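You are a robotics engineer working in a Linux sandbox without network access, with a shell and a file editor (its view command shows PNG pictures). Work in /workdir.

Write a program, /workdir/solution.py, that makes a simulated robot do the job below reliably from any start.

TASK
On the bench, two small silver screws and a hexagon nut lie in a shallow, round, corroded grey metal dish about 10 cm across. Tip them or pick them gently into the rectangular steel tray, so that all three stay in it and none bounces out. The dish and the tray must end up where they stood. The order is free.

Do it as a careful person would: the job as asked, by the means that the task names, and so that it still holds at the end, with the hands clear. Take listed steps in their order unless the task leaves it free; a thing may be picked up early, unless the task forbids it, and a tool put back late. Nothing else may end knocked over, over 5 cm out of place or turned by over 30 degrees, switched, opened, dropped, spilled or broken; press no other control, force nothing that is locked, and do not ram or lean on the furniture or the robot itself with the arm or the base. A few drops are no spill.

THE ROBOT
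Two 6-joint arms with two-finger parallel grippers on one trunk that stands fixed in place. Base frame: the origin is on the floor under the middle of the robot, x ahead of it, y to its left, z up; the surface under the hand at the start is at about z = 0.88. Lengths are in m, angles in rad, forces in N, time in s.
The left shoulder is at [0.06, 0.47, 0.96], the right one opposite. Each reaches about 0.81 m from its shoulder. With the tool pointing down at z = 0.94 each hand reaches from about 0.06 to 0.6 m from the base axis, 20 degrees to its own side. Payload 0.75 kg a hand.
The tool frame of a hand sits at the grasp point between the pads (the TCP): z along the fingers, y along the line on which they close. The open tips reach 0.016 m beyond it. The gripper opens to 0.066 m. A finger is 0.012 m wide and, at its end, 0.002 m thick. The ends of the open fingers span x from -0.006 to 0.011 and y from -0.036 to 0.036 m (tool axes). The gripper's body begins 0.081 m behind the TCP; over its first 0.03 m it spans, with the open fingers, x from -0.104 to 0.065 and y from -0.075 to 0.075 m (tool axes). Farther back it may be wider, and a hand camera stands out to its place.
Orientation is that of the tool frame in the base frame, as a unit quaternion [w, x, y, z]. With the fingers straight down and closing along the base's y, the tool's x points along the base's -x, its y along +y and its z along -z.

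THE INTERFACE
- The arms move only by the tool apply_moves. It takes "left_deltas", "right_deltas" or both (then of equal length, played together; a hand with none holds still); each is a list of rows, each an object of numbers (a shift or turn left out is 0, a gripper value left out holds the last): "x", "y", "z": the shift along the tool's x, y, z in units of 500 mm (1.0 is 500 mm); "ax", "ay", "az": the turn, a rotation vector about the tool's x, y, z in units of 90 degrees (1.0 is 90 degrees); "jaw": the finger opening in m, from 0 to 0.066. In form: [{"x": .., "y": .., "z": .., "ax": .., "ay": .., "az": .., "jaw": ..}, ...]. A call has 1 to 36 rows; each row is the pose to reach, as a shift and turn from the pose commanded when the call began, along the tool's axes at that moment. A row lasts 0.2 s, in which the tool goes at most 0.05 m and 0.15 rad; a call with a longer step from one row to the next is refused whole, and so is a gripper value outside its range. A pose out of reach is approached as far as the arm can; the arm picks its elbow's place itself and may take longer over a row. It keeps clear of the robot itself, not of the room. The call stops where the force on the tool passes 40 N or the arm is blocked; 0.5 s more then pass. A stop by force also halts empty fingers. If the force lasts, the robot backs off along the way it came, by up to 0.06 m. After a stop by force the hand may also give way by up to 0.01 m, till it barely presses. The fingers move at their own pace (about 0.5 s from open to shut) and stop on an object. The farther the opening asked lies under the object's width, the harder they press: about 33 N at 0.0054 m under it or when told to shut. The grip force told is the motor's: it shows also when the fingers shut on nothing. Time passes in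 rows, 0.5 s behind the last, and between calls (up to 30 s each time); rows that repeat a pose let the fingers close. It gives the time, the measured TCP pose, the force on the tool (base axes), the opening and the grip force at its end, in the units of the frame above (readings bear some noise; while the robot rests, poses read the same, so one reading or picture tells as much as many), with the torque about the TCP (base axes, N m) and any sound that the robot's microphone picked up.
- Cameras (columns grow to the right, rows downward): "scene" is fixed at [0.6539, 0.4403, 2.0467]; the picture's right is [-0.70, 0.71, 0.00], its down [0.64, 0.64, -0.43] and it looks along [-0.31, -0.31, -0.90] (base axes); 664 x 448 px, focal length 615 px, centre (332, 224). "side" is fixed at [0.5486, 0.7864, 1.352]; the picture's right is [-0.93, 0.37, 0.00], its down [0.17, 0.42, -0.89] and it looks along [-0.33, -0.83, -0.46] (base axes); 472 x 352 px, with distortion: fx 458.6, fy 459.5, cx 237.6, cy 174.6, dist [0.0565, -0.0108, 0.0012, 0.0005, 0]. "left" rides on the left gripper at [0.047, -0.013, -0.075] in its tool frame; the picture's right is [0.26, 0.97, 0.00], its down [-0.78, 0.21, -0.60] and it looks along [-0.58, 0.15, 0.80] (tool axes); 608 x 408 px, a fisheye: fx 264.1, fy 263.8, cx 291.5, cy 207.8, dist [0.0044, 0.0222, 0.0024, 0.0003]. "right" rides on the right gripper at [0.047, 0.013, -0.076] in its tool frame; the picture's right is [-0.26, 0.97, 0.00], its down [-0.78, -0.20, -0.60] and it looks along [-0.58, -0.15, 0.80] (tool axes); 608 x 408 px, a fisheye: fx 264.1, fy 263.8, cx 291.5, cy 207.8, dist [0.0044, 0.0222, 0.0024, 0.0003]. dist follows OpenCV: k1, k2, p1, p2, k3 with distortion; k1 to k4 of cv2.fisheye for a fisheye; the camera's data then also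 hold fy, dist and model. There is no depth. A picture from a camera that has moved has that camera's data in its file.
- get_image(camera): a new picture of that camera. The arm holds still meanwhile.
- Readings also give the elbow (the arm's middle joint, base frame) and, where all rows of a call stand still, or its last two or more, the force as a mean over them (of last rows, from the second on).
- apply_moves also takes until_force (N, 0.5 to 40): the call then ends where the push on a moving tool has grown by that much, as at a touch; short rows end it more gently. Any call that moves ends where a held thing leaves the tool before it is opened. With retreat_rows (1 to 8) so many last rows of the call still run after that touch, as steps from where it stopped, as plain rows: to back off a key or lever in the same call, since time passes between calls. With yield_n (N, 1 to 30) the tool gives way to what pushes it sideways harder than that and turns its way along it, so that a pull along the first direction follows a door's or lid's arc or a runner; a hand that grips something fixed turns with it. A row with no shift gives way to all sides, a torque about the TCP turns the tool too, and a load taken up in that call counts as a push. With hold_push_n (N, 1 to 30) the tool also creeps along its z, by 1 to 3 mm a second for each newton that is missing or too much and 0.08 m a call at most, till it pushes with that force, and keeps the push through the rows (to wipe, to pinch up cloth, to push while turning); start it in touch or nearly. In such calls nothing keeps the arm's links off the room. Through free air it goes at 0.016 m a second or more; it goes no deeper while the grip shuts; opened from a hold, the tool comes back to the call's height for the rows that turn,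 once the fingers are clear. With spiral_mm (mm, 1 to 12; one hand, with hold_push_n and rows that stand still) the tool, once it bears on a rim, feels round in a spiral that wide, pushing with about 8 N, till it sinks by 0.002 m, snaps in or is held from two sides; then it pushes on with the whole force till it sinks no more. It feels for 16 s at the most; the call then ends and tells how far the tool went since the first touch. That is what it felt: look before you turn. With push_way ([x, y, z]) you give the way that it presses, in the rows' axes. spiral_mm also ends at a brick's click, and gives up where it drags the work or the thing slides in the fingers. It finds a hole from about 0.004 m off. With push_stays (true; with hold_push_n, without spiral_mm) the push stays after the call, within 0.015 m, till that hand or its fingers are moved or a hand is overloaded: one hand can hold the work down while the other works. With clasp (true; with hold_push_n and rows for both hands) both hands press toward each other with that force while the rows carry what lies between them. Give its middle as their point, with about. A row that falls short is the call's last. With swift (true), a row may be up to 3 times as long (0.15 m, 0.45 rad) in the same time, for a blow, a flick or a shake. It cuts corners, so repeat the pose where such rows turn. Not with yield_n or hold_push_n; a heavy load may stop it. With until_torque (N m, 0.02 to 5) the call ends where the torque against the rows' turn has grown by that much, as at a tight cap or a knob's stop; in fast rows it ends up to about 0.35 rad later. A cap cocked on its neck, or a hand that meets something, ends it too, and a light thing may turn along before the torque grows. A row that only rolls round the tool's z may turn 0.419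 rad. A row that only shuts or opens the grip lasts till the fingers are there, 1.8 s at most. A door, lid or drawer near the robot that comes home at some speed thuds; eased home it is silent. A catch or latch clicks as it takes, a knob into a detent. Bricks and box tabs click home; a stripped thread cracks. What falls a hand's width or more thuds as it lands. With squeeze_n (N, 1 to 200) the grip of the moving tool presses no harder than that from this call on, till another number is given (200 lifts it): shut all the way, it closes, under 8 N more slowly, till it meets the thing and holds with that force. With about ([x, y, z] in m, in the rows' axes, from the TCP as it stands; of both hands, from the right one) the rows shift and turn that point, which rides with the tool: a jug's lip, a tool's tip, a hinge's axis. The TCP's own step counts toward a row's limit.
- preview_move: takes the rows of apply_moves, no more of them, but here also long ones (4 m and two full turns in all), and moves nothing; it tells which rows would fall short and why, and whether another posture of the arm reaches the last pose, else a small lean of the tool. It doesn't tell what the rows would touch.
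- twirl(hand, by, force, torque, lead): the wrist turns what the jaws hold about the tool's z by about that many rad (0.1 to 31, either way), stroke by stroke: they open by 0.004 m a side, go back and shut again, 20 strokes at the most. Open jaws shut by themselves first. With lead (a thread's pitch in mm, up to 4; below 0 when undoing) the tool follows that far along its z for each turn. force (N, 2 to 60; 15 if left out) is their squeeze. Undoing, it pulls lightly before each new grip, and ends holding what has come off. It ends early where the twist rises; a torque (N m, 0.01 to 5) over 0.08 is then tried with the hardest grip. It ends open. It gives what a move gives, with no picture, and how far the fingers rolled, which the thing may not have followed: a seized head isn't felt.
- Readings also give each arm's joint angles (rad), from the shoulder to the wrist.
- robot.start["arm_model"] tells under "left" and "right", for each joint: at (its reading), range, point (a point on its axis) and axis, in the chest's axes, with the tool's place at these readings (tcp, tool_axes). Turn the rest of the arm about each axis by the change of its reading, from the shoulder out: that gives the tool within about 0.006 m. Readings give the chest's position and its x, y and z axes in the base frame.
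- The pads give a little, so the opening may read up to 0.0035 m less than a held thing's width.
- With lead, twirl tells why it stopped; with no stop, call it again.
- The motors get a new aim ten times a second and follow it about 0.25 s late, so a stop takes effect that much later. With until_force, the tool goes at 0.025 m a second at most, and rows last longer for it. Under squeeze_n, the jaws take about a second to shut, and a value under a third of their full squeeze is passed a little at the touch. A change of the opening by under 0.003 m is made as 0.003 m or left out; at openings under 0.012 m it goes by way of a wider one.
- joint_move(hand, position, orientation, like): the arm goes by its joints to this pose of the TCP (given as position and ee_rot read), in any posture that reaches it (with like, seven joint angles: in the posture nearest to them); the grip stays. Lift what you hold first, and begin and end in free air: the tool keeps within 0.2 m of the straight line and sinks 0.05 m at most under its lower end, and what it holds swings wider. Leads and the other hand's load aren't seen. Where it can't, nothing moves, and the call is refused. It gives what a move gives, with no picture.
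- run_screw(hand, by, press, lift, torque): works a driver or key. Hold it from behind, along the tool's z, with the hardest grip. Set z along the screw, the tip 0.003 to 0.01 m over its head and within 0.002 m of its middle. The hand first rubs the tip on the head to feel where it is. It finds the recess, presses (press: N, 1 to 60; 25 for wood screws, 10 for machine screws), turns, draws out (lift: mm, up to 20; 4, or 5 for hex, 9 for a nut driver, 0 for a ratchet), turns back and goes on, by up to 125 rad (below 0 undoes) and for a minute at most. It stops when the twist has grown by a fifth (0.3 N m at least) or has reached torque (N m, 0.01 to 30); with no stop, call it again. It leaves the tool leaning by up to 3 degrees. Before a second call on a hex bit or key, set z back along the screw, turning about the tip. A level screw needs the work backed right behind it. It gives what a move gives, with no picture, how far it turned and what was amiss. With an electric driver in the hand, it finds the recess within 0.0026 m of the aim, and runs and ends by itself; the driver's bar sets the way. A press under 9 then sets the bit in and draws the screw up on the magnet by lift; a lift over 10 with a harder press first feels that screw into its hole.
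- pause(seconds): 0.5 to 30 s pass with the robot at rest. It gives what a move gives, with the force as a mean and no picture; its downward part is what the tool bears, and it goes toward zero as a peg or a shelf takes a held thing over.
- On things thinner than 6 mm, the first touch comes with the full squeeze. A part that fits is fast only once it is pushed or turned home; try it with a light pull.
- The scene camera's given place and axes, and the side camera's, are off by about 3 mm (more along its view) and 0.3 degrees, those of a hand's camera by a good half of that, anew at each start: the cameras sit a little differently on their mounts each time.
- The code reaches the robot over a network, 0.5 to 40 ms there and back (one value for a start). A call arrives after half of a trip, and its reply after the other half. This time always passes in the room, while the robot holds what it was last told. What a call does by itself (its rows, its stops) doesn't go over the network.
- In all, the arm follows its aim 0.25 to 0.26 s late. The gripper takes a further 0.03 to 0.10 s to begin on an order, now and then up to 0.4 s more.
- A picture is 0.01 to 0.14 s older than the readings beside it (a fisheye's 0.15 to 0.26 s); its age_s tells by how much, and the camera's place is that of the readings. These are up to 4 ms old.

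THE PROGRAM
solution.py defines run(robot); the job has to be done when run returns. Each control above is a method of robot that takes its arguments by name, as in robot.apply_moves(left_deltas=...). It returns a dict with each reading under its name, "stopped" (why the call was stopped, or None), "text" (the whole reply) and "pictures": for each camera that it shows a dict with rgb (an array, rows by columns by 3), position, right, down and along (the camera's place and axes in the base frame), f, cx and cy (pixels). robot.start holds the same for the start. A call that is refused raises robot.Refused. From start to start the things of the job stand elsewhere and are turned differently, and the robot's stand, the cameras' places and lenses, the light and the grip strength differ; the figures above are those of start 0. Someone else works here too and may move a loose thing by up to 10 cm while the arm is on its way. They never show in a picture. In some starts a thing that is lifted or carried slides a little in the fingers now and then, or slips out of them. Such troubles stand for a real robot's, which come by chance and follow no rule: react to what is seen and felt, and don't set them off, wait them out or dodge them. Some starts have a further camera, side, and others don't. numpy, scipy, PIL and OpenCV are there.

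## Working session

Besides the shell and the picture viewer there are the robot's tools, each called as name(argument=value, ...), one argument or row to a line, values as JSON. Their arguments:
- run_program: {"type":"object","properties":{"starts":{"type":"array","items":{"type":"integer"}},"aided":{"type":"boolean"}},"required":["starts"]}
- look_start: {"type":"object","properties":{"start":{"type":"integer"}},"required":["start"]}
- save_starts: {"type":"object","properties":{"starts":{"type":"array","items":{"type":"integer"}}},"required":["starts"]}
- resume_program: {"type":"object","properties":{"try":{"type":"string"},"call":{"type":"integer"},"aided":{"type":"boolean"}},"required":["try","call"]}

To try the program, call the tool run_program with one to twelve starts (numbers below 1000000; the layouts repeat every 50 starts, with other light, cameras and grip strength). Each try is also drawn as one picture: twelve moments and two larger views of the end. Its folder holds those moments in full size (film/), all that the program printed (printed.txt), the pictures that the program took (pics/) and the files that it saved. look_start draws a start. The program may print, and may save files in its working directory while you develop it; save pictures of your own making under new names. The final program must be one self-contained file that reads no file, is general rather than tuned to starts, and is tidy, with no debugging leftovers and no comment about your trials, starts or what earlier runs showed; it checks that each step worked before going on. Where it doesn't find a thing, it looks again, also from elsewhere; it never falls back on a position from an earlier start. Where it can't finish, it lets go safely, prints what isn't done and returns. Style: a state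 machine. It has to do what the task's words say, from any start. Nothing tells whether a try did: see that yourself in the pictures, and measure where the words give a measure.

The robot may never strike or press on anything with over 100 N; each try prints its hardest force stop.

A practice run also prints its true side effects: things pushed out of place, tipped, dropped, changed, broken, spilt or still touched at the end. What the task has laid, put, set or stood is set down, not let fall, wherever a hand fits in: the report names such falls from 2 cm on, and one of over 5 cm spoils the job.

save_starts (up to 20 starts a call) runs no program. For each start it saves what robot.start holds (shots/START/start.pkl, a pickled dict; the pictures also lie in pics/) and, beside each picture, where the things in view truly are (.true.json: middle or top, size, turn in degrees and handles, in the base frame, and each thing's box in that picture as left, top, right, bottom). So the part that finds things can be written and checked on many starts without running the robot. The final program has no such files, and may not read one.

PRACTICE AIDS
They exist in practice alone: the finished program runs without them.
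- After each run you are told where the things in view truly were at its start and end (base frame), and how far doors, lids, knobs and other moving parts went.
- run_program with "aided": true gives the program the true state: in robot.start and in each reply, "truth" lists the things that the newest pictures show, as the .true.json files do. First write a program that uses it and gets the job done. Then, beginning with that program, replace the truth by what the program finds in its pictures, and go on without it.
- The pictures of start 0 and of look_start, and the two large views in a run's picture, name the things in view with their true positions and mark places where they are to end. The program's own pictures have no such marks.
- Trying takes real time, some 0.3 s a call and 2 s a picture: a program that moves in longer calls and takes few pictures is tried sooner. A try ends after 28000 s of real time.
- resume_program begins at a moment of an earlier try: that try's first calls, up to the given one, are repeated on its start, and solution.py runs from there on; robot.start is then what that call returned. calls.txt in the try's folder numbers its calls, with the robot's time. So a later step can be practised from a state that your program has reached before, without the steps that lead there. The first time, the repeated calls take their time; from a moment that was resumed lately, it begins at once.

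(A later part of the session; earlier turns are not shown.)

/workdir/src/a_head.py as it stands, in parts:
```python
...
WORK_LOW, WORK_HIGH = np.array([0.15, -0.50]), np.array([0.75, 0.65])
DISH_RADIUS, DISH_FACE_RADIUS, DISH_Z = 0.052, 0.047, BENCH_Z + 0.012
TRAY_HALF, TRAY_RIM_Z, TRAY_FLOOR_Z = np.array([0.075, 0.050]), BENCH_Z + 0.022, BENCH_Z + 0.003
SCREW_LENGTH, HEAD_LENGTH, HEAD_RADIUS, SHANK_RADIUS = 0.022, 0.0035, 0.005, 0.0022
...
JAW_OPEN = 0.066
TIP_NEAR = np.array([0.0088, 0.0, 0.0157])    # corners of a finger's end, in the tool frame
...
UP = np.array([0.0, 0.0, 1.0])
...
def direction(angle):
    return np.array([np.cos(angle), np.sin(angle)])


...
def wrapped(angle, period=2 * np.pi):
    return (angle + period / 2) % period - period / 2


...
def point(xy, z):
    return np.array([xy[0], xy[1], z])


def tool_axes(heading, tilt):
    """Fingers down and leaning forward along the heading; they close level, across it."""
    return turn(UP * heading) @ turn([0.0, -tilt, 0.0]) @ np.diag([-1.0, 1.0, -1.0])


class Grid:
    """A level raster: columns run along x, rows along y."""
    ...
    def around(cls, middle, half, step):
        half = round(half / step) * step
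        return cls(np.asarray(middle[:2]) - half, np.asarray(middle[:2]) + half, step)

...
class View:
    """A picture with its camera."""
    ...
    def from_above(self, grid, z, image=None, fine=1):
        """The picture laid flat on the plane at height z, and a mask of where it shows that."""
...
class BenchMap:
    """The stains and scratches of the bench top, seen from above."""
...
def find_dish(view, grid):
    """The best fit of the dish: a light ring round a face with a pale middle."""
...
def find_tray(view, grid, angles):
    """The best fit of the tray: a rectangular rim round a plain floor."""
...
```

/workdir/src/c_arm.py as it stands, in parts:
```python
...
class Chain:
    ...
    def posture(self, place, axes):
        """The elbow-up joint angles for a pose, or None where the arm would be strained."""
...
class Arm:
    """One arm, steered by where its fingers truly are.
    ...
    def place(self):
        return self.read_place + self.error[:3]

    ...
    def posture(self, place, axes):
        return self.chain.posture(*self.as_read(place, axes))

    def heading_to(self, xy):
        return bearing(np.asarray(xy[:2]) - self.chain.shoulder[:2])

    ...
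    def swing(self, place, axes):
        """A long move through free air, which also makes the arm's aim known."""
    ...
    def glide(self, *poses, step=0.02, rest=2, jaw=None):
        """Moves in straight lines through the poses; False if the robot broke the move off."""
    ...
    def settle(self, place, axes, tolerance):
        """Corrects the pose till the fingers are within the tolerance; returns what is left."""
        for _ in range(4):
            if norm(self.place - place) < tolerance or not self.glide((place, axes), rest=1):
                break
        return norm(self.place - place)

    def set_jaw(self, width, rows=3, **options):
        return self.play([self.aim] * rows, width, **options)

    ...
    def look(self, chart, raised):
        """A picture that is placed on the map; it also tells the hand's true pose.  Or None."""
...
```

```bash
cd /workdir && cat src/c_arm.py && cat dev/exp1.py && cat dev/logwrap.py
```

```text
# ---------------------------------------------------------------- the arms

class Chain:
    """The kinematics of one arm."""

    def __init__(self, start, side):
        model = start["arm_model"][side]
        chest = np.array(start["chest position"])
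        self.used = [i for i, axis in enumerate(model["axis"]) if norm(np.array(axis)) > 0.5]
        self.zero, self.limits, self.points, self.axes = (
            np.array(model[key])[self.used] for key in ("at", "range", "point", "axis"))
        self.points += chest
        self.axes /= norm(self.axes)[:, None]
        self.tcp = np.array(model["tcp"]) + chest
        self.tool = Rotation.from_matrix(np.array(model["tool_axes"]).T).as_matrix()
        self.shoulder = self.points[1]

    def forward(self, joints):
        """The tool's place and axes, and their Jacobian."""
        rotation, shift, axes, points = np.eye(3), np.zeros(3), [], []
        for axis, pivot, angle in zip(self.axes, self.points, joints - self.zero):
            axes.append(rotation @ axis)
            points.append(rotation @ pivot + shift)
            step = turn(axis * angle)
            shift = shift + rotation @ (pivot - step @ pivot)
            rotation = rotation @ step
        place = rotation @ self.tcp + shift
        jacobian = np.vstack([np.cross(axes, place - np.array(points)).T, np.transpose(axes)])
        return place, rotation @ self.tool, jacobian

    def inverse(self, place, axes, seed):
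        """The joint angles near the seed that give this pose, or None."""
        joints = np.array(seed)
        for _ in range(40):
            now, now_axes, jacobian = self.forward(joints)
            miss = np.r_[place - now, turn_between(now_axes, axes)]
            if np.abs(miss).max() < 2e-5:
                return joints
            step = np.linalg.solve(jacobian.T @ jacobian + 1e-5 * np.eye(6), jacobian.T @ miss)
            joints = np.clip(joints + step * min(1, 0.3 / np.abs(step).max()),
                             self.limits[:, 0] + 0.05, self.limits[:, 1] - 0.05)
        return None

    def posture(self, place, axes):
        """The elbow-up joint angles for a pose, or None where the arm would be strained."""
        swing = wrapped(bearing(place - self.shoulder) - bearing(self.tcp - self.shoulder))
        seed = np.array([self.zero[0] + swing * self.axes[0, 2], 0.3, 1.3, 0.0, 1.1, 0.0])
        joints = self.inverse(place, axes, seed)
        if joints is None or joints[2] < 0.6 or joints[4] < 0.35 or np.abs(joints[[3, 5]]).max() > 2.4:
            return None
        return joints


class Arm:
    """One arm, steered by where its fingers truly are.

    Friction leaves each joint short of its aim, by an amount that depends on the way it last
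    moved.  The aims are led by that amount, which is learned from the readings as the arm works.
    """

    def __init__(self, robot, side):
        self.robot, self.side = robot, side
        self.chain = Chain(robot.start, side)
        self.error = np.zeros(6)    # true pose less read pose: a shift, and a turn about the TCP
        self.lag_bias = np.zeros((2, 6))
        self.lenses = []
        self.take(robot.start)
        self.aim = self.joints.copy()
        self.synced = False

    def take(self, reply):
        """Takes in the readings of a reply."""
        self.read_place = np.array(reply[self.side + "_position"])
        self.read_axes = Rotation.from_quat(np.roll(reply[self.side + "_ee_rot"], -1)).as_matrix()
        self.width = reply[self.side + "_gripper_width"]
        joints = np.array(reply[self.side + "_joint angles"])[self.chain.used]
        place, _, jacobian = self.chain.forward(joints)
        self.joints = joints + np.linalg.pinv(jacobian[:3], 0.05) @ (self.read_place - place)

    @property
    def place(self):
        return self.read_place + self.error[:3]

    @property
    def axes(self):
        return turn(self.error[3:]) @ self.read_axes

    def as_read(self, place, axes):
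        return place - self.error[:3], turn(self.error[3:]).T @ axes

    def posture(self, place, axes):
        return self.chain.posture(*self.as_read(place, axes))

    def heading_to(self, xy):
        return bearing(np.asarray(xy[:2]) - self.chain.shoulder[:2])

    def lag(self, joints):
        """Reading less aim of each joint after a move up (first row) and down (second row)."""
        lever = norm(self.chain.forward(joints)[0][:2] - self.chain.shoulder[:2])
        return np.array([[-0.003, -0.008, -0.011, -0.003, -0.001, -0.003],
                         [0.003, 0.010 + 0.048 * lever, 0.010, 0.003, 0.008, 0.003]])

    def swing(self, place, axes):
        """A long move through free air, which also makes the arm's aim known."""
        joints = self.posture(place, axes)
        if joints is None:
            raise Trouble(f"the {self.side} hand can't reach {np.round(place, 2)}")
        place, axes = self.as_read(place, axes)
        like = np.zeros(7)
        like[self.chain.used] = joints
        self.take(self.robot.joint_move(
            hand=self.side, position=place.tolist(), like=like.tolist(),
            orientation=np.roll(Rotation.from_matrix(axes).as_quat(), 1).tolist()))
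        self.aim, self.synced = joints, True

    def play(self, aims, jaw=None, **options):
        """Runs rows of joint aims; False if the robot broke the call off."""
        origin, origin_axes, _ = self.chain.forward(self.aim)
        rows = []
        for aim in aims:
            place, axes, _ = self.chain.forward(aim)
            shift = origin_axes.T @ (place - origin) / 0.5
            swivel = origin_axes.T @ turn_between(origin_axes, axes) / (np.pi / 2)
            rows.append(dict(zip(("x", "y", "z", "ax", "ay", "az"), np.r_[shift, swivel].tolist())))
            if jaw is not None:
                rows[-1]["jaw"] = float(jaw)
        reply = self.robot.apply_moves(**{self.side + "_deltas": rows}, **options)
        self.take(reply)
        self.aim = aims[-1]
        if reply["stopped"]:
            self.aim, self.synced = self.joints.copy(), False
        return not reply["stopped"]

    def glide(self, *poses, step=0.02, rest=2, jaw=None):
        """Moves in straight lines through the poses; False if the robot broke the move off."""
        aims, ways = [self.aim], np.zeros(6)
        joints, expected = self.joints, self.joints.copy()
        for pose in poses:
            start, start_axes, _ = self.chain.forward(joints)
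            end, end_axes = self.as_read(*pose)
            swivel = turn_between(start_axes, end_axes)
            count = int(max(norm(end - start) / step, norm(swivel) / 0.09)) + 1
            for share in np.arange(1, count + 1) / count:
                joints = self.chain.inverse(start + share * (end - start),
                                            turn(share * swivel) @ start_axes, joints)
                if joints is None:
                    raise Trouble(f"the {self.side} hand can't reach {np.round(pose[0], 2)}")
                moving = np.abs(joints - expected) > 0.001
                ways[moving] = np.sign(joints - expected)[moving]
                expected[moving] = joints[moving]
                up, down = self.lag(joints) + self.lag_bias
                aim = np.where(moving, joints - np.where(ways > 0, up, down), aims[-1])
                aims += self.bridge(aims[-1], aim)
        aims = aims[1:] + aims[-1:] * rest
        for first in range(0, len(aims), 36):
            if not self.play(aims[first:first + 36], jaw):
                return False
        seen = np.clip(self.joints - self.aim - self.lag(self.joints), -0.02, 0.02)
        self.lag_bias = np.where([ways > 0, ways < 0], seen, self.lag_bias)
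        return True

    def bridge(self, start, end):
        """Rows from one aim to the next, none of them too long for the robot."""
        (a, a_axes, _), (b, b_axes, _) = self.chain.forward(start), self.chain.forward(end)
        count = int(max(norm(b - a) / 0.047, norm(turn_between(a_axes, b_axes)) / 0.14)) + 1
        return [start + (end - start) * (i + 1) / count for i in range(count)]

    def settle(self, place, axes, tolerance):
        """Corrects the pose till the fingers are within the tolerance; returns what is left."""
        for _ in range(4):
            if norm(self.place - place) < tolerance or not self.glide((place, axes), rest=1):
                break
        return norm(self.place - place)

    def set_jaw(self, width, rows=3, **options):
        return self.play([self.aim] * rows, width, **options)

    def rest(self, seconds=0.5):
        self.take(self.robot.pause(seconds=seconds))

    def look(self, chart, raised):
        """A picture that is placed on the map; it also tells the hand's true pose.  Or None."""
        self.rest()
        view = View(self.robot.get_image(camera=self.side)["pictures"][self.side])
        given = self.read_axes.T @ (view.position - self.read_place)
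        lens_axes = self.read_axes.T @ view.axes
        if len(self.lenses) < 5 and self.width > 0.05:
            fitted = fit_lens_place(view, given, lens_axes, self.width)
            self.lenses += [] if fitted is None else [fitted]
        lens = np.median(self.lenses, axis=0) if self.lenses else given
        view.position = self.read_place + self.read_axes @ lens
        mask_fingers(view, lens, lens_axes, self.width)
        error = chart.locate(view, self.read_place, self.error, raised)
        if error is None:
            return None
        self.error = error
        return view

def truth_of(robot,name):
    for o in reversed(robot.log):
        t=[t for t in o.get('truth',[]) if t['name']==name]
        if t: return t
def grasp_pose(xy,z,heading,tilt):
    axes=tool_axes(heading,tilt)
    ahead=0.00125*(1/np.tan(tilt)-np.tan(tilt+0.35))
    return point(xy-ahead*direction(heading),z)-axes@TIP_NEAR,axes
def run(robot):
    L,R=Arm(robot,'left'),Arm(robot,'right')
    for a,s in ((R,-1),(L,1)):
        a.swing(point(a.chain.shoulder[:2]+0.27*direction(s*0.7),1.15),tool_axes(s*0.7,0.1))
    sv=View(robot.get_image(camera='scene')['pictures']['scene'])
    G=Grid(WORK_LOW,WORK_HIGH,.0015)
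    D=find_dish(sv,G);T=find_tray(sv,G,np.radians(np.arange(0,180,2.5)));print(D,T)
    chart=BenchMap(sv,[D,T]);raised=[D,T]
    off=D.xy-np.array(truth_of(robot,'corroded end plate')[0]['centre'][:2])
    def lookpose(a,xy,z,dist,el,dh=0):
        for tilt in np.radians(np.arange(5,50,2.5)):
            h=a.heading_to(xy)+dh;ax=tool_axes(h,tilt);ang=tilt+el
            cam=point(xy-dist*np.sin(ang)*direction(h),z+dist*np.cos(ang))
            p=cam-ax@[.047,-.0125,-.076]
            if a.posture(p,ax) is not None: return p,ax
    p,ax=lookpose(L,D.xy,DISH_Z,.2,.25);L.swing(p,ax);v=L.look(chart,raised)
    todo=[('large nut',(0.025,-0.01),None),('s',(0.007,0.027),np.radians(25)),('s',(-0.012,-0.027),np.radians(35))]
    for n,(kind,rel,ang) in enumerate(todo):
        p,ax=lookpose(L,D.xy,DISH_Z,.19,.25);L.glide((p,ax),jaw=JAW_OPEN,step=.03);v=L.look(chart,raised)
        D2=find_dish(v,Grid.around(D.xy,.11,.001));print('dish',D2,L.error.round(4),L.lenses[-1:]);D.xy=D2.xy
        p,ax=lookpose(L,D.xy,DISH_Z,.17,.25,.45);L.glide((p,ax));v=L.look(chart,raised)
        xy=D.xy+rel;rad=L.heading_to(xy)
        h=rad+wrapped(ang+np.pi/2-rad,np.pi) if ang is not None else rad+wrapped(np.radians(NUT_A)-rad,np.pi/3)
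        for tilt in np.radians(np.arange(22,52,2)):
            p,ax=grasp_pose(xy,DISH_Z+CLEAR,h,tilt)
            if L.posture(p,ax) is not None and L.posture(p+UP*.03,ax) is not None: break
        print(kind,'tilt',np.degrees(tilt),'off radial',np.degrees(h-rad))
        L.glide((p+UP*.05,ax),(p+UP*.028,ax),jaw=.036);L.look(chart,raised)
        print(' hover',(1000*(L.place-p)).round(1));L.settle(p+UP*.025,ax,.002)
        L.glide((p+UP*.004,ax),step=.008);print(' near',(1000*(L.place-p)).round(1));L.glide((p,ax));print(' at',(1000*(L.place-p)).round(1))
        L.settle(p,ax,.0008);print(' settled',(1000*(L.place-p)).round(1));e=L.error.copy();L.look(chart,raised);print(' looked',(1000*(L.place-p)).round(1));L.error=e
        L.set_jaw(0.0,rows=6,squeeze_n=SQ);print(' width',L.width,robot.last['left_finger_force'],(1000*(L.place-p)).round(1))
        L.glide((p+UP*.026,ax),step=.01);print(' lifted',L.width,(1000*(L.place-p)).round(1));L.look(chart,raised)
        spot=T.place([(n-1)*.035,0]);h2=L.heading_to(spot)
        for t2 in np.arange(tilt,0,-.03):
            q,bx=grasp_pose(spot,TRAY_FLOOR_Z+CLEAR+.001,h2,t2)
            if L.posture(q,bx) is not None: break
        hi=q+UP*.034
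        ok=L.glide((hi,bx));print(' carried',ok,L.width,(1000*(L.place-hi)).round(1),np.degrees(t2));v=L.look(chart,raised)
        if v: print(' tray',find_tray(v,Grid.around(T.xy,.2,.0015),np.radians(np.arange(0,180,2.5))))
        L.glide((q+UP*.004,bx),step=.01);L.settle(q,bx,.0015);print(' down',(1000*(L.place-q)).round(1))
        L.set_jaw(0.034);L.glide((q+UP*.05,bx))
        p,ax=lookpose(L,T.xy,TRAY_FLOOR_Z,.2,.25);L.glide((p,ax),jaw=JAW_OPEN);v=L.look(chart,raised)
        if v: print(' tray',find_tray(v,Grid.around(T.xy,.2,.0015),np.radians(np.arange(0,180,2.5))))
    L.swing(point(L.chain.shoulder[:2]+0.27*direction(0.7),1.15),tool_axes(0.7,0.1))
    robot.get_image(camera='scene')
CLEAR=0.001;SQ=15;NUT_A=-60


import pickle as _pk, traceback as _tb, sys as _sys, io as _io
class _Log:
    def __init__(s, robot):
        s._r=robot; s.start=robot.start; s.Refused=robot.Refused; s.log=[dict(robot.start)]; s.last=robot.start
    def __getattr__(s,name):
        f=getattr(s._r,name)
        def call(**kw):
            o=f(**kw); o=dict(o); o['call']=(name,kw); s.log.append(o); s.last=o
            if o.get('stopped'): print('STOP',len(s.log)-1,name,o['stopped'])
            return o
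        return call
_LOG=None
def note(**kw): _LOG.log[-1].setdefault('notes',[]).append(kw)
def _patch():
    g=Arm.glide
    def glide(self,*poses,**kw):
        a0,j0=self.aim.copy(),self.joints.copy()
        ok=g(self,*poses,**kw); note(kind='glide',side=self.side,goal=poses[-1],place=self.place,axes=self.axes,aim=self.aim.copy(),joints=self.joints.copy(),aim0=a0,joints0=j0,ok=ok,bias=self.lag_bias.copy()); return ok
    Arm.glide=glide
    l=Arm.look
    def look(self,chart,raised):
        v=l(self,chart,raised)
        note(kind='look',side=self.side,ok=v is not None,pose=None if v is None else (v.position,v.axes),error=self.error.copy(),place=self.place,axes=self.axes,width=self.width,lens=np.median(self.lenses,0) if self.lenses else None,raised=[(type(t).__name__,t.xy.copy(),getattr(t,'angle',0)) for t in raised],clear=None if v is None else np.packbits(v.clear>0))
        if v is None: print('LOOK FAILED',len(_LOG.log)-1)
        return v
    Arm.look=look
_run=run
def run(robot):
    global _LOG
    _LOG=_Log(robot); _patch()
    out=_sys.stdout; buf=_io.StringIO(); _sys.stdout=buf
    try: _run(_LOG)
    except Exception: print(_tb.format_exc()); out.write('CRASH '+_tb.format_exc()[-300:])
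    finally:
        _sys.stdout=out; open('out.txt','w').write(buf.getvalue())
        for o in _LOG.log:
            for p in o.get('pictures',{}).values(): pass
        _pk.dump(_LOG.log,open('log.pkl','wb'))
```

```bash
cd /workdir && ls runs/006_start1 runs/006_start1/pics runs/006_start1/film && cat runs/006_start1/out.txt && cat dev/tile.py && cat runs/006_start1/printed.txt | head -30
```

```text
runs/006_start1:
calls.txt
film
film.png
log.pkl
out.txt
pics
printed.txt
solution.py

runs/006_start1/film:
00_0s.png
01_5s.png
02_19s.png
03_31s.png
04_43s.png
05_56s.png
06_74s.png
07_84s.png
08_101s.png
09_115s.png
10_130s.png
11_136s.png

runs/006_start1/pics:
000_left.json
000_left.png
000_right.json
000_right.png
000_scene.json
000_scene.png
000_side.json
000_side.png
004_scene.json
004_scene.png
008_left.json
008_left.png
011_left.json
011_left.png
015_left.json
015_left.png
019_left.json
019_left.png
023_left.json
023_left.png
028_left.json
028_left.png
032_left.json
032_left.png
041_left.json
041_left.png
044_left.json
044_left.png
048_left.json
048_left.png
052_left.json
052_left.png
060_left.json
060_left.png
065_left.json
065_left.png
069_left.json
069_left.png
077_left.json
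077_left.png
081_left.json
081_left.png
084_left.json
084_left.png
088_left.json
088_left.png
099_left.json
099_left.png
104_left.json
104_left.png
108_left.json
108_left.png
116_left.json
116_left.png
118_scene.json
118_scene.png
Dish(xy=array([ 0.429, -0.032]), score=0.9384028315544128) Tray(xy=array([0.396 , 0.1615]), angle=np.float64(2.6179938779914944), score=0.9805159568786621)
dish Dish(xy=array([ 0.428, -0.031]), score=0.8977696299552917) [-0.0035 -0.0067 -0.0017  0.0159 -0.0412 -0.033 ] [array([ 0.04811728, -0.01223172, -0.07518321])]
large nut tilt 24.000000000000004 off radial -7.556126999428993
 hover [-1.3  1.  25.9]
 near [-0.5  0.3 -0.7]
 at [-0.3  0.2 -0.6]
 settled [-0.3  0.2 -0.6]
 looked [-0.7 -0.2 -0.6]
 width 0.0212 12.3 [ 1.9  0.5 -0.5]
 lifted 0.0212 [ 0.2  0.1 26. ]
 carried True 0.0212 [ 2.1  0.3 -1.8] 24.000000000000004
 tray Tray(xy=array([0.4305, 0.142 ]), angle=np.float64(2.6179938779914944), score=0.37523752450942993)
 down [-1.  -0.1  0.4]
 tray Tray(xy=array([0.399 , 0.1615]), angle=np.float64(2.6179938779914944), score=0.7631595730781555)
dish Dish(xy=array([ 0.426, -0.034]), score=0.9134842157363892) [-0.0034 -0.0067 -0.0017  0.0159 -0.0411 -0.0335] [array([ 0.04812238, -0.0120968 , -0.07536226])]
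s tilt 22.0 off radial -13.016909371518935
 hover [-0.4 -1.2 29.2]
 near [-0.2  0.4  4.7]
 at [-0.2  0.2 -0.8]
 settled [-0.  -0.1 -0.7]
 looked [-0.1 -0.3 -0.6]
 width 0.0217 13.6 [ 0.6 -0.6 -0.6]
 lifted 0.0217 [ 0.6  0.8 20.8]
 carried True 0.0217 [-1.7 -0.4  5.9] 22.0
 tray Tray(xy=array([0.3975, 0.16  ]), angle=np.float64(2.5743606466916362), score=0.41621339321136475)
 down [-0.7  0.5 -0.3]
 tray Tray(xy=array([0.399 , 0.1615]), angle=np.float64(2.6179938779914944), score=0.8002787828445435)
dish Dish(xy=array([ 0.426, -0.034]), score=0.9332581162452698) [-0.0033 -0.0066 -0.0016  0.0158 -0.0413 -0.0333] [array([ 0.04812238, -0.0120968 , -0.07536226])]
s tilt 22.0 off radial 1.3174032379964338
 hover [ 1.2  1.7 33.4]
 near [ 0.1 -0.1  0.6]
 at [ 1.6 -0.  -0.6]
 settled [-0.5 -0.6 -0.8]
 looked [-0.6 -0.6 -0.7]
 width 0.009 19.3 [-1.   1.  -0.4]
 lifted 0.009 [ 0.1 -0.5 27. ]
 carried True 0.009 [-2.8  4.  -4.2] 22.0
 tray Tray(xy=array([0.393 , 0.1645]), angle=np.float64(2.6179938779914944), score=0.440388560295105)
 down [-0.4 -0.7 -0.1]
 tray Tray(xy=array([0.402 , 0.1675]), angle=np.float64(2.6179938779914944), score=0.8091751933097839)
import sys,cv2,numpy as np
out=sys.argv[1]; nc=int(sys.argv[2]); sc=float(sys.argv[3])
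ims=[]
for f in sys.argv[4:]:
    im=cv2.imread(f); im=cv2.resize(im,(int(608*sc),int(408*sc)),interpolation=cv2.INTER_CUBIC)
    cv2.putText(im,f.split('/')[-1][:-4],(5,16),0,0.5,(0,255,255),1); ims.append(im)
while len(ims)%nc: ims.append(ims[0]*0)
cv2.imwrite(out,np.vstack([np.hstack(ims[i:i+nc]) for i in range(0,len(ims),nc)]))
```

```bash
cd /workdir && P=runs/006_start1/pics && python dev/tile.py /tmp/a.png 3 1.0 $P/011_left.png $P/019_left.png $P/023_left.png $P/028_left.png $P/032_left.png $P/041_left.png $P/052_left.png $P/060_left.png $P/065_left.png
```

```text
(no output)
```

View /tmp/a.png

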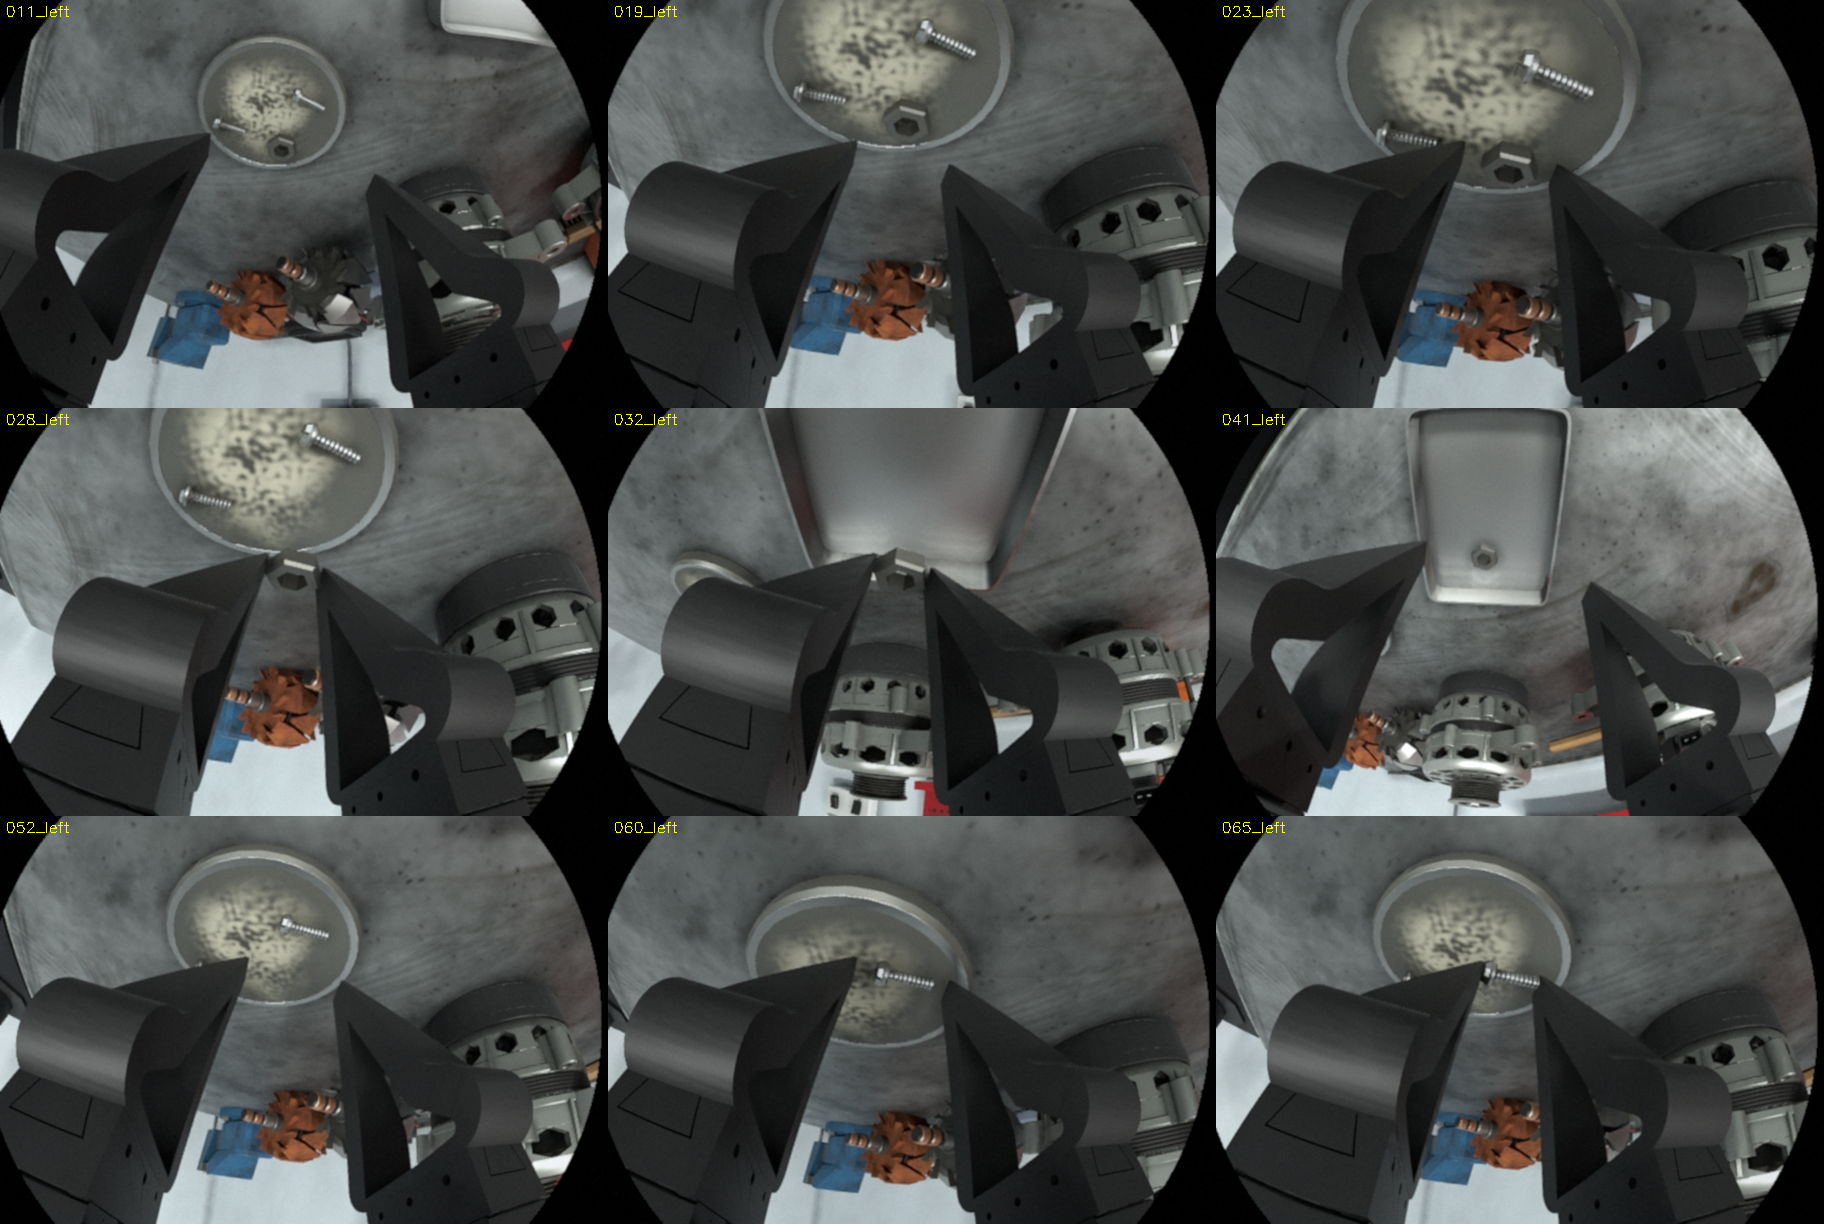

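```bash
cd /workdir && cat > dev/data.py <<'EOF'
import pickle,sys,glob,numpy as np,cv2
sys.path.insert(0,'/workdir')
def lib(*names):
    ns={}
    import types
    m=types.ModuleType('lib'); sys.modules['lib']=m
    exec(compile(''.join(open('/workdir/src/%s.py'%n).read() for n in names),'lib','exec'),m.__dict__)
    return m
def looks(S,run):
    log=pickle.load(open(run+'/log.pkl','rb')); out=[]
    for i,o in enumerate(log):
        for n in o.get('notes',[]):
            if n['kind']=='look' and n['ok']:
                v=S.View(o['pictures'][n['side']]); v.position,v.axes=n['pose']
                v.clear=np.unpackbits(n['clear'])[:v.grey.size].reshape(v.grey.shape).astype(np.float32)
                v.idx=i; v.note=n; v.truth=o.get('truth',[]); out.append(v)
    return log,out
EOF
cat > /tmp/t1.py <<'EOF'
import sys; sys.path.insert(0,'/workdir/dev')
from data import *
S=lib('a_head')
log,vs=looks(S,'runs/006_start1')
print([ (t['name'],t['centre'],t.get('size')) for t in vs[0].truth if 'screw' in t['name'] or 'nut' in t['name'] or 'plate' in t['name'] or 'tray' in t['name']])
ims=[]
for v in vs:
    if v.idx in (11,15,19,23):
        g=S.Grid.around(np.array([.428,-.031]),.055,.00025); z=.898
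    elif v.idx in (108,116):
        g=S.Grid.around(np.array([.40,.165]),.055,.00025); z=.890
    else: continue
    f,s=v.from_above(g,z,v.rgb.astype(np.float32)); f=f*(0.5+0.5*s[...,None])
    ims.append(np.clip(f[::-1,:,::-1]*1.2,0,255).astype(np.uint8)); print(v.idx,v.position)
cv2.imwrite('/tmp/a.png',np.vstack([np.hstack(ims[:3]),np.hstack(ims[3:6])]))
EOF
python /tmp/t1.py
```

```text
[('loose screw', [0.437, -0.003, 0.896], [0.01, 0.01, 0.022]), ('steel parts tray', [0.397, 0.166, 0.891], [0.15, 0.1, 0.022]), ('loose screw', [0.418, -0.057, 0.896], [0.01, 0.01, 0.022]), ('large nut', [0.455, -0.04, 0.896], [0.022, 0.022, 0.008]), ('corroded end plate', [0.43, -0.03, 0.886], [0.104, 0.104, 0.012]), ('shaft nut', [0.615, 0.03, 1.026], [0.017, 0.017, 0.009]), ('regulator screw', [0.601, 0.226, 1.009], [0.01, 0.01, 0.012]), ('regulator screw', [0.601, 0.273, 1.009], [0.01, 0.01, 0.012])]
15 [0.40363733 0.01811658 0.98613572]
19 [0.40500118 0.01746966 0.95976995]
23 [0.40543443 0.01745976 0.98682899]Traceback (most recent call last):
  File "/tmp/t1.py", line 15, in <module>
    cv2.imwrite('/tmp/a.png',np.vstack([np.hstack(ims[:3]),np.hstack(ims[3:6])]))
                                                           ~~~~~~~~~^^^^^^^^^^
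    return _nx.concatenate(arrs, 1, dtype=dtype, casting=casting)
           ~~~~~~~~~~~~~~~^^^^^^^^^^^^^^^^^^^^^^^^^^^^^^^^^^^^^^^
ValueError: need at least one array to concatenate
```

View /tmp/a.png

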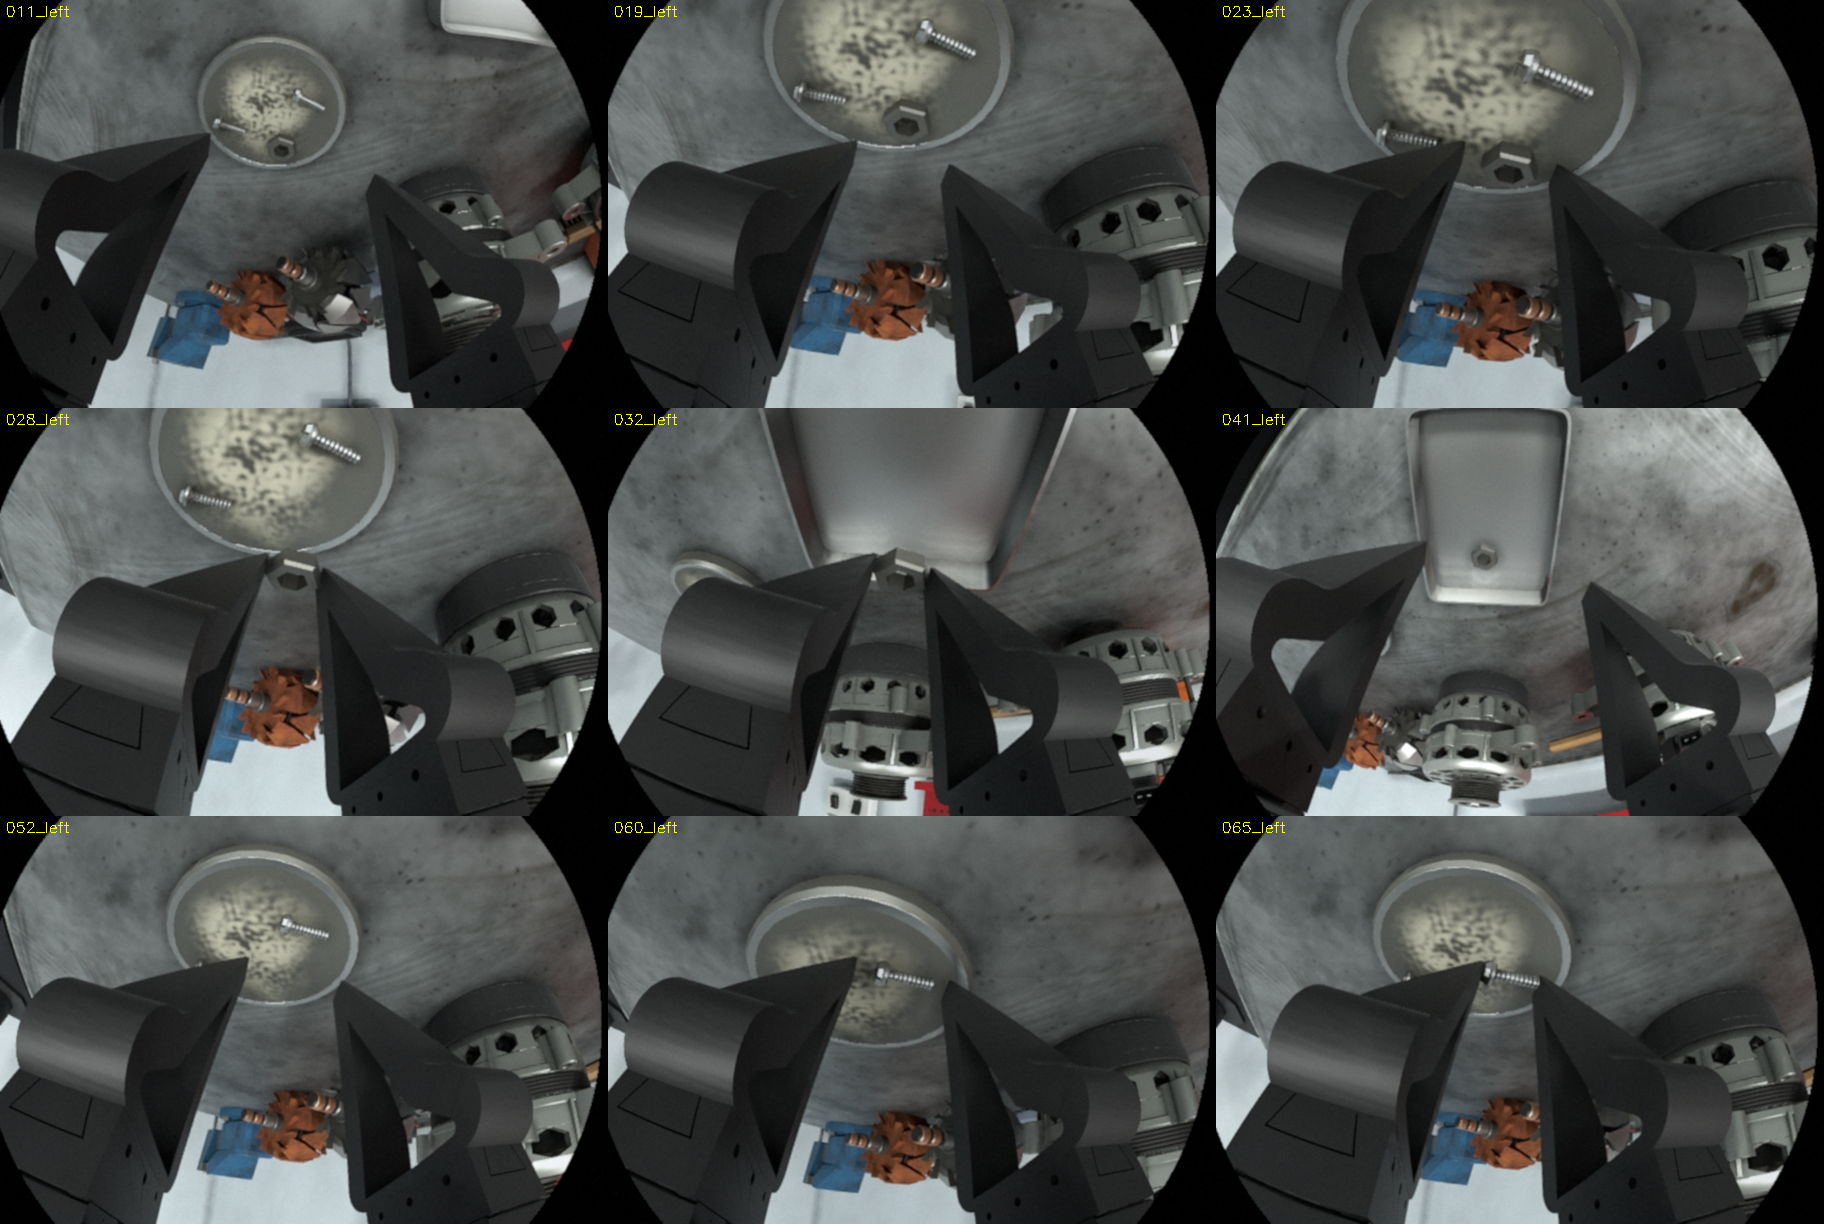

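```bash
cd /workdir && rm /tmp/a.png; sed -i 's/v.idx in (11,15,19,23)/v in vs[1:5]/; s/v.idx in (108,116)/v in vs[-2:]/' /tmp/t1.py && python /tmp/t1.py | tail -6
```

```text
9 [0.37484431 0.04263811 1.04747053]
12 [0.35267581 0.00910421 1.0398286 ]
15 [0.40363733 0.01811658 0.98613572]
19 [0.40500118 0.01746966 0.95976995]
89 [0.30466266 0.22460083 0.98764213]
96 [0.34788821 0.20894915 1.06937467]
```

View /tmp/a.png

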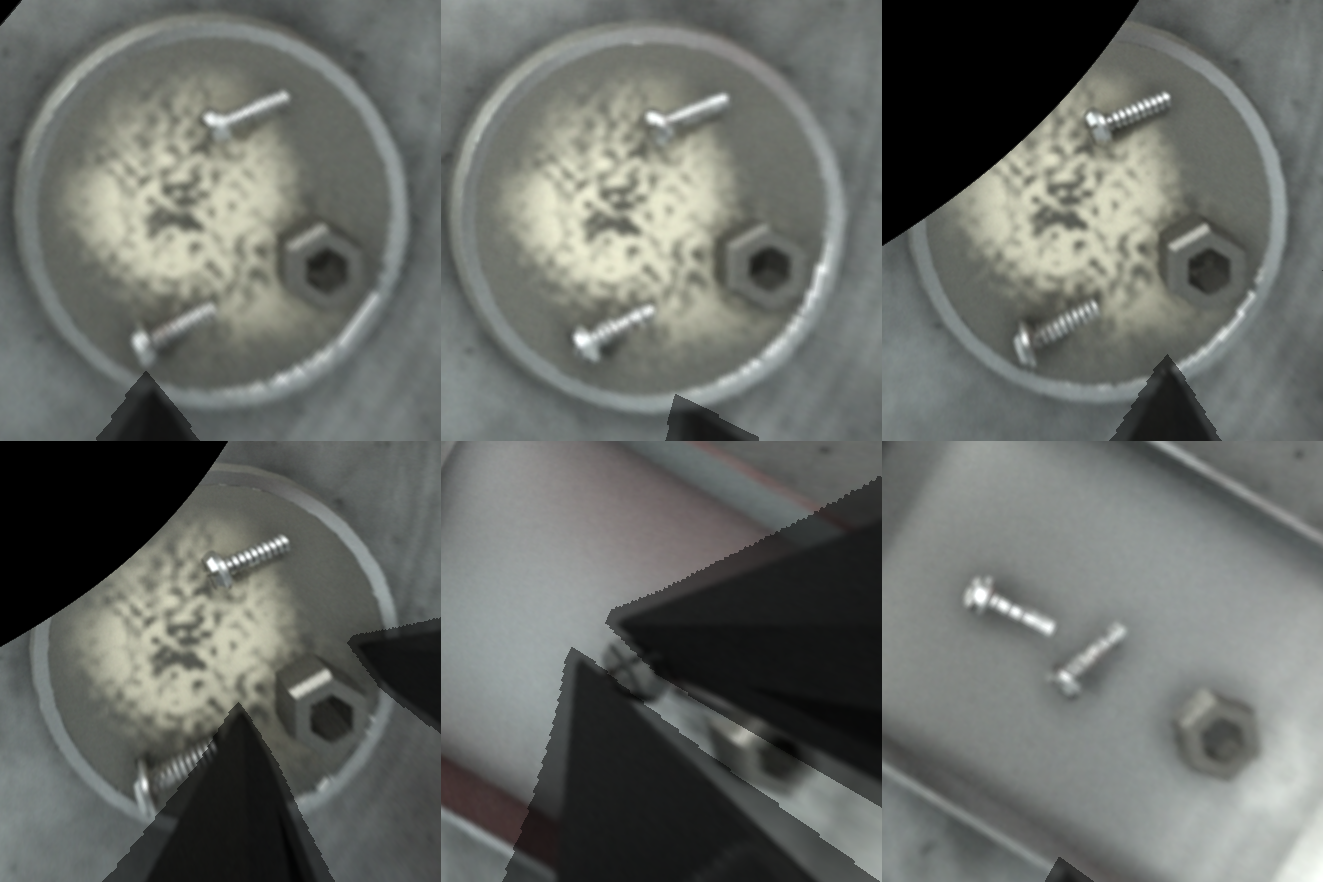

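```bash
cd /workdir && sed -i 's/BENCH_Z + 0.022, BENCH_Z + 0.003/BENCH_Z + 0.022, BENCH_Z + 0.004/' src/a_head.py && cat > dev/exp2.py <<'EOF'

def truth_of(robot,name):
    for o in reversed(robot.log):
        t=[t for t in o.get('truth',[]) if t['name']==name]
        if t: return t
def grasp_pose(xy,z,heading,tilt):
    axes=tool_axes(heading,tilt)
    ahead=0.00125*(1/np.tan(tilt)-np.tan(tilt+0.35))
    return point(xy-ahead*direction(heading),z)-axes@TIP_NEAR,axes
def run(robot):
    L,R=Arm(robot,'left'),Arm(robot,'right')
    for a,s in ((R,-1),(L,1)):
        a.swing(point(a.chain.shoulder[:2]+0.27*direction(s*0.7),1.15),tool_axes(s*0.7,0.1))
    sv=View(robot.get_image(camera='scene')['pictures']['scene'])
    G=Grid(WORK_LOW,WORK_HIGH,.0015)
    D=find_dish(sv,G);T=find_tray(sv,G,np.radians(np.arange(0,180,2.5)));print(D,T)
    chart=BenchMap(sv,[D,T]);raised=[D,T]
    def lookpose(a,xy,z,dist,el,dh=0):
        for tilt in np.radians(np.arange(5,55,2.5)):
            h=a.heading_to(xy)+dh;ax=tool_axes(h,tilt);ang=tilt+el
            cam=point(xy-dist*np.sin(ang)*direction(h),z+dist*np.cos(ang))
            p=cam-ax@[.047,-.0125,-.076]
            if a.posture(p,ax) is not None: return p,ax
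    def seetray():
        p,ax=lookpose(L,T.xy,TRAY_FLOOR_Z,.22,.2);L.glide((p,ax),jaw=JAW_OPEN,step=.03);v=L.look(chart,raised)
        if v:
            T2=find_tray(v,Grid.around(T.xy,.2,.0015),np.radians(np.arange(0,180,2.5)));print(' tray',T2)
            if T2.score>.6: T.xy,T.angle=T2.xy,T2.angle
    p,ax=lookpose(L,T.xy,TRAY_FLOOR_Z,.22,.2);L.swing(p,ax);seetray()
    todo=[('large nut',(0.0265,-0.01),None),('s',(0.0075,0.027),np.radians(22)),('s',(-0.011,-0.028),np.radians(28))]
    for n,(kind,rel,ang) in enumerate(todo):
        p,ax=lookpose(L,D.xy,DISH_Z,.19,.18);L.glide((p,ax),jaw=JAW_OPEN,step=.03);v=L.look(chart,raised)
        D2=find_dish(v,Grid.around(D.xy,.16,.001));print('dish',D2,L.error.round(4),L.lenses[-1:])
        if D2.score>.6: D.xy=D2.xy
        p,ax=lookpose(L,D.xy,DISH_Z,.17,.18,.3*(n-1));L.glide((p,ax));v=L.look(chart,raised)
        xy=D.xy+rel;rad=L.heading_to(xy)
        h=rad+wrapped(ang+np.pi/2-rad,np.pi) if ang is not None else rad+wrapped(np.radians(NUT_A)-rad,np.pi/3)
        for tilt in np.radians(np.arange(30,53,2)):
            p,ax=grasp_pose(xy,DISH_Z+CLEAR,h,tilt)
            if L.posture(p,ax) is not None and L.posture(p+UP*.05,ax) is not None: break
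        else: print('out of reach');continue
        print(kind,'tilt',np.degrees(tilt),'off radial',np.degrees(h-rad),'elbow',L.posture(p,ax)[2])
        L.glide((p+UP*.05,ax),(p+UP*.028,ax),jaw=.036);L.look(chart,raised)
        if not L.synced: L.swing(p+UP*.04,ax)
        print(' hover',(1000*(L.place-p)).round(1));L.settle(p+UP*.025,ax,.002)
        L.glide((p+UP*.008,ax),step=.008);print(' near',(1000*(L.place-p)).round(1));L.glide((p,ax),step=.004);print(' at',(1000*(L.place-p)).round(1))
        L.settle(p,ax,.001);print(' settled',(1000*(L.place-p)).round(1))
        L.set_jaw(0.0,rows=6,squeeze_n=SQ);print(' width',L.width,robot.last['left_finger_force'],(1000*(L.place-p)).round(1))
        L.glide((p+UP*.026,ax),step=.01);print(' lifted',L.width,(1000*(L.place-p)).round(1));L.look(chart,raised)
        if not L.synced: L.swing(p+UP*.04,ax)
        spot=T.place([(n-1)*.035,0]);h2=L.heading_to(spot)
        for t2 in np.arange(min(tilt,.6),0,-.03):
            q,bx=grasp_pose(spot,TRAY_FLOOR_Z+CLEAR+.002,h2,t2)
            if L.posture(q,bx) is not None: break
        hi=q+UP*.032
        ok=L.glide((hi,bx));print(' carried',ok,L.width,(1000*(L.place-hi)).round(1),np.degrees(t2));v=L.look(chart,raised)
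        if not L.synced: L.swing(L.place+UP*.02,L.axes)
        if L.width>.002:
            L.glide((q+UP*.008,bx),step=.01);L.glide((q,bx),step=.004);print(' down',(1000*(L.place-q)).round(1))
            L.set_jaw(L.width+.01);L.glide((q+UP*.05,bx))
        seetray()
    L.swing(point(L.chain.shoulder[:2]+0.27*direction(0.7),1.15),tool_axes(0.7,0.1))
    robot.get_image(camera='scene')
CLEAR=0.001;SQ=12;NUT_A=-30
EOF
cat src/a_head.py src/c_arm.py dev/exp2.py dev/logwrap.py > solution.py
```

```text
(no output)
```

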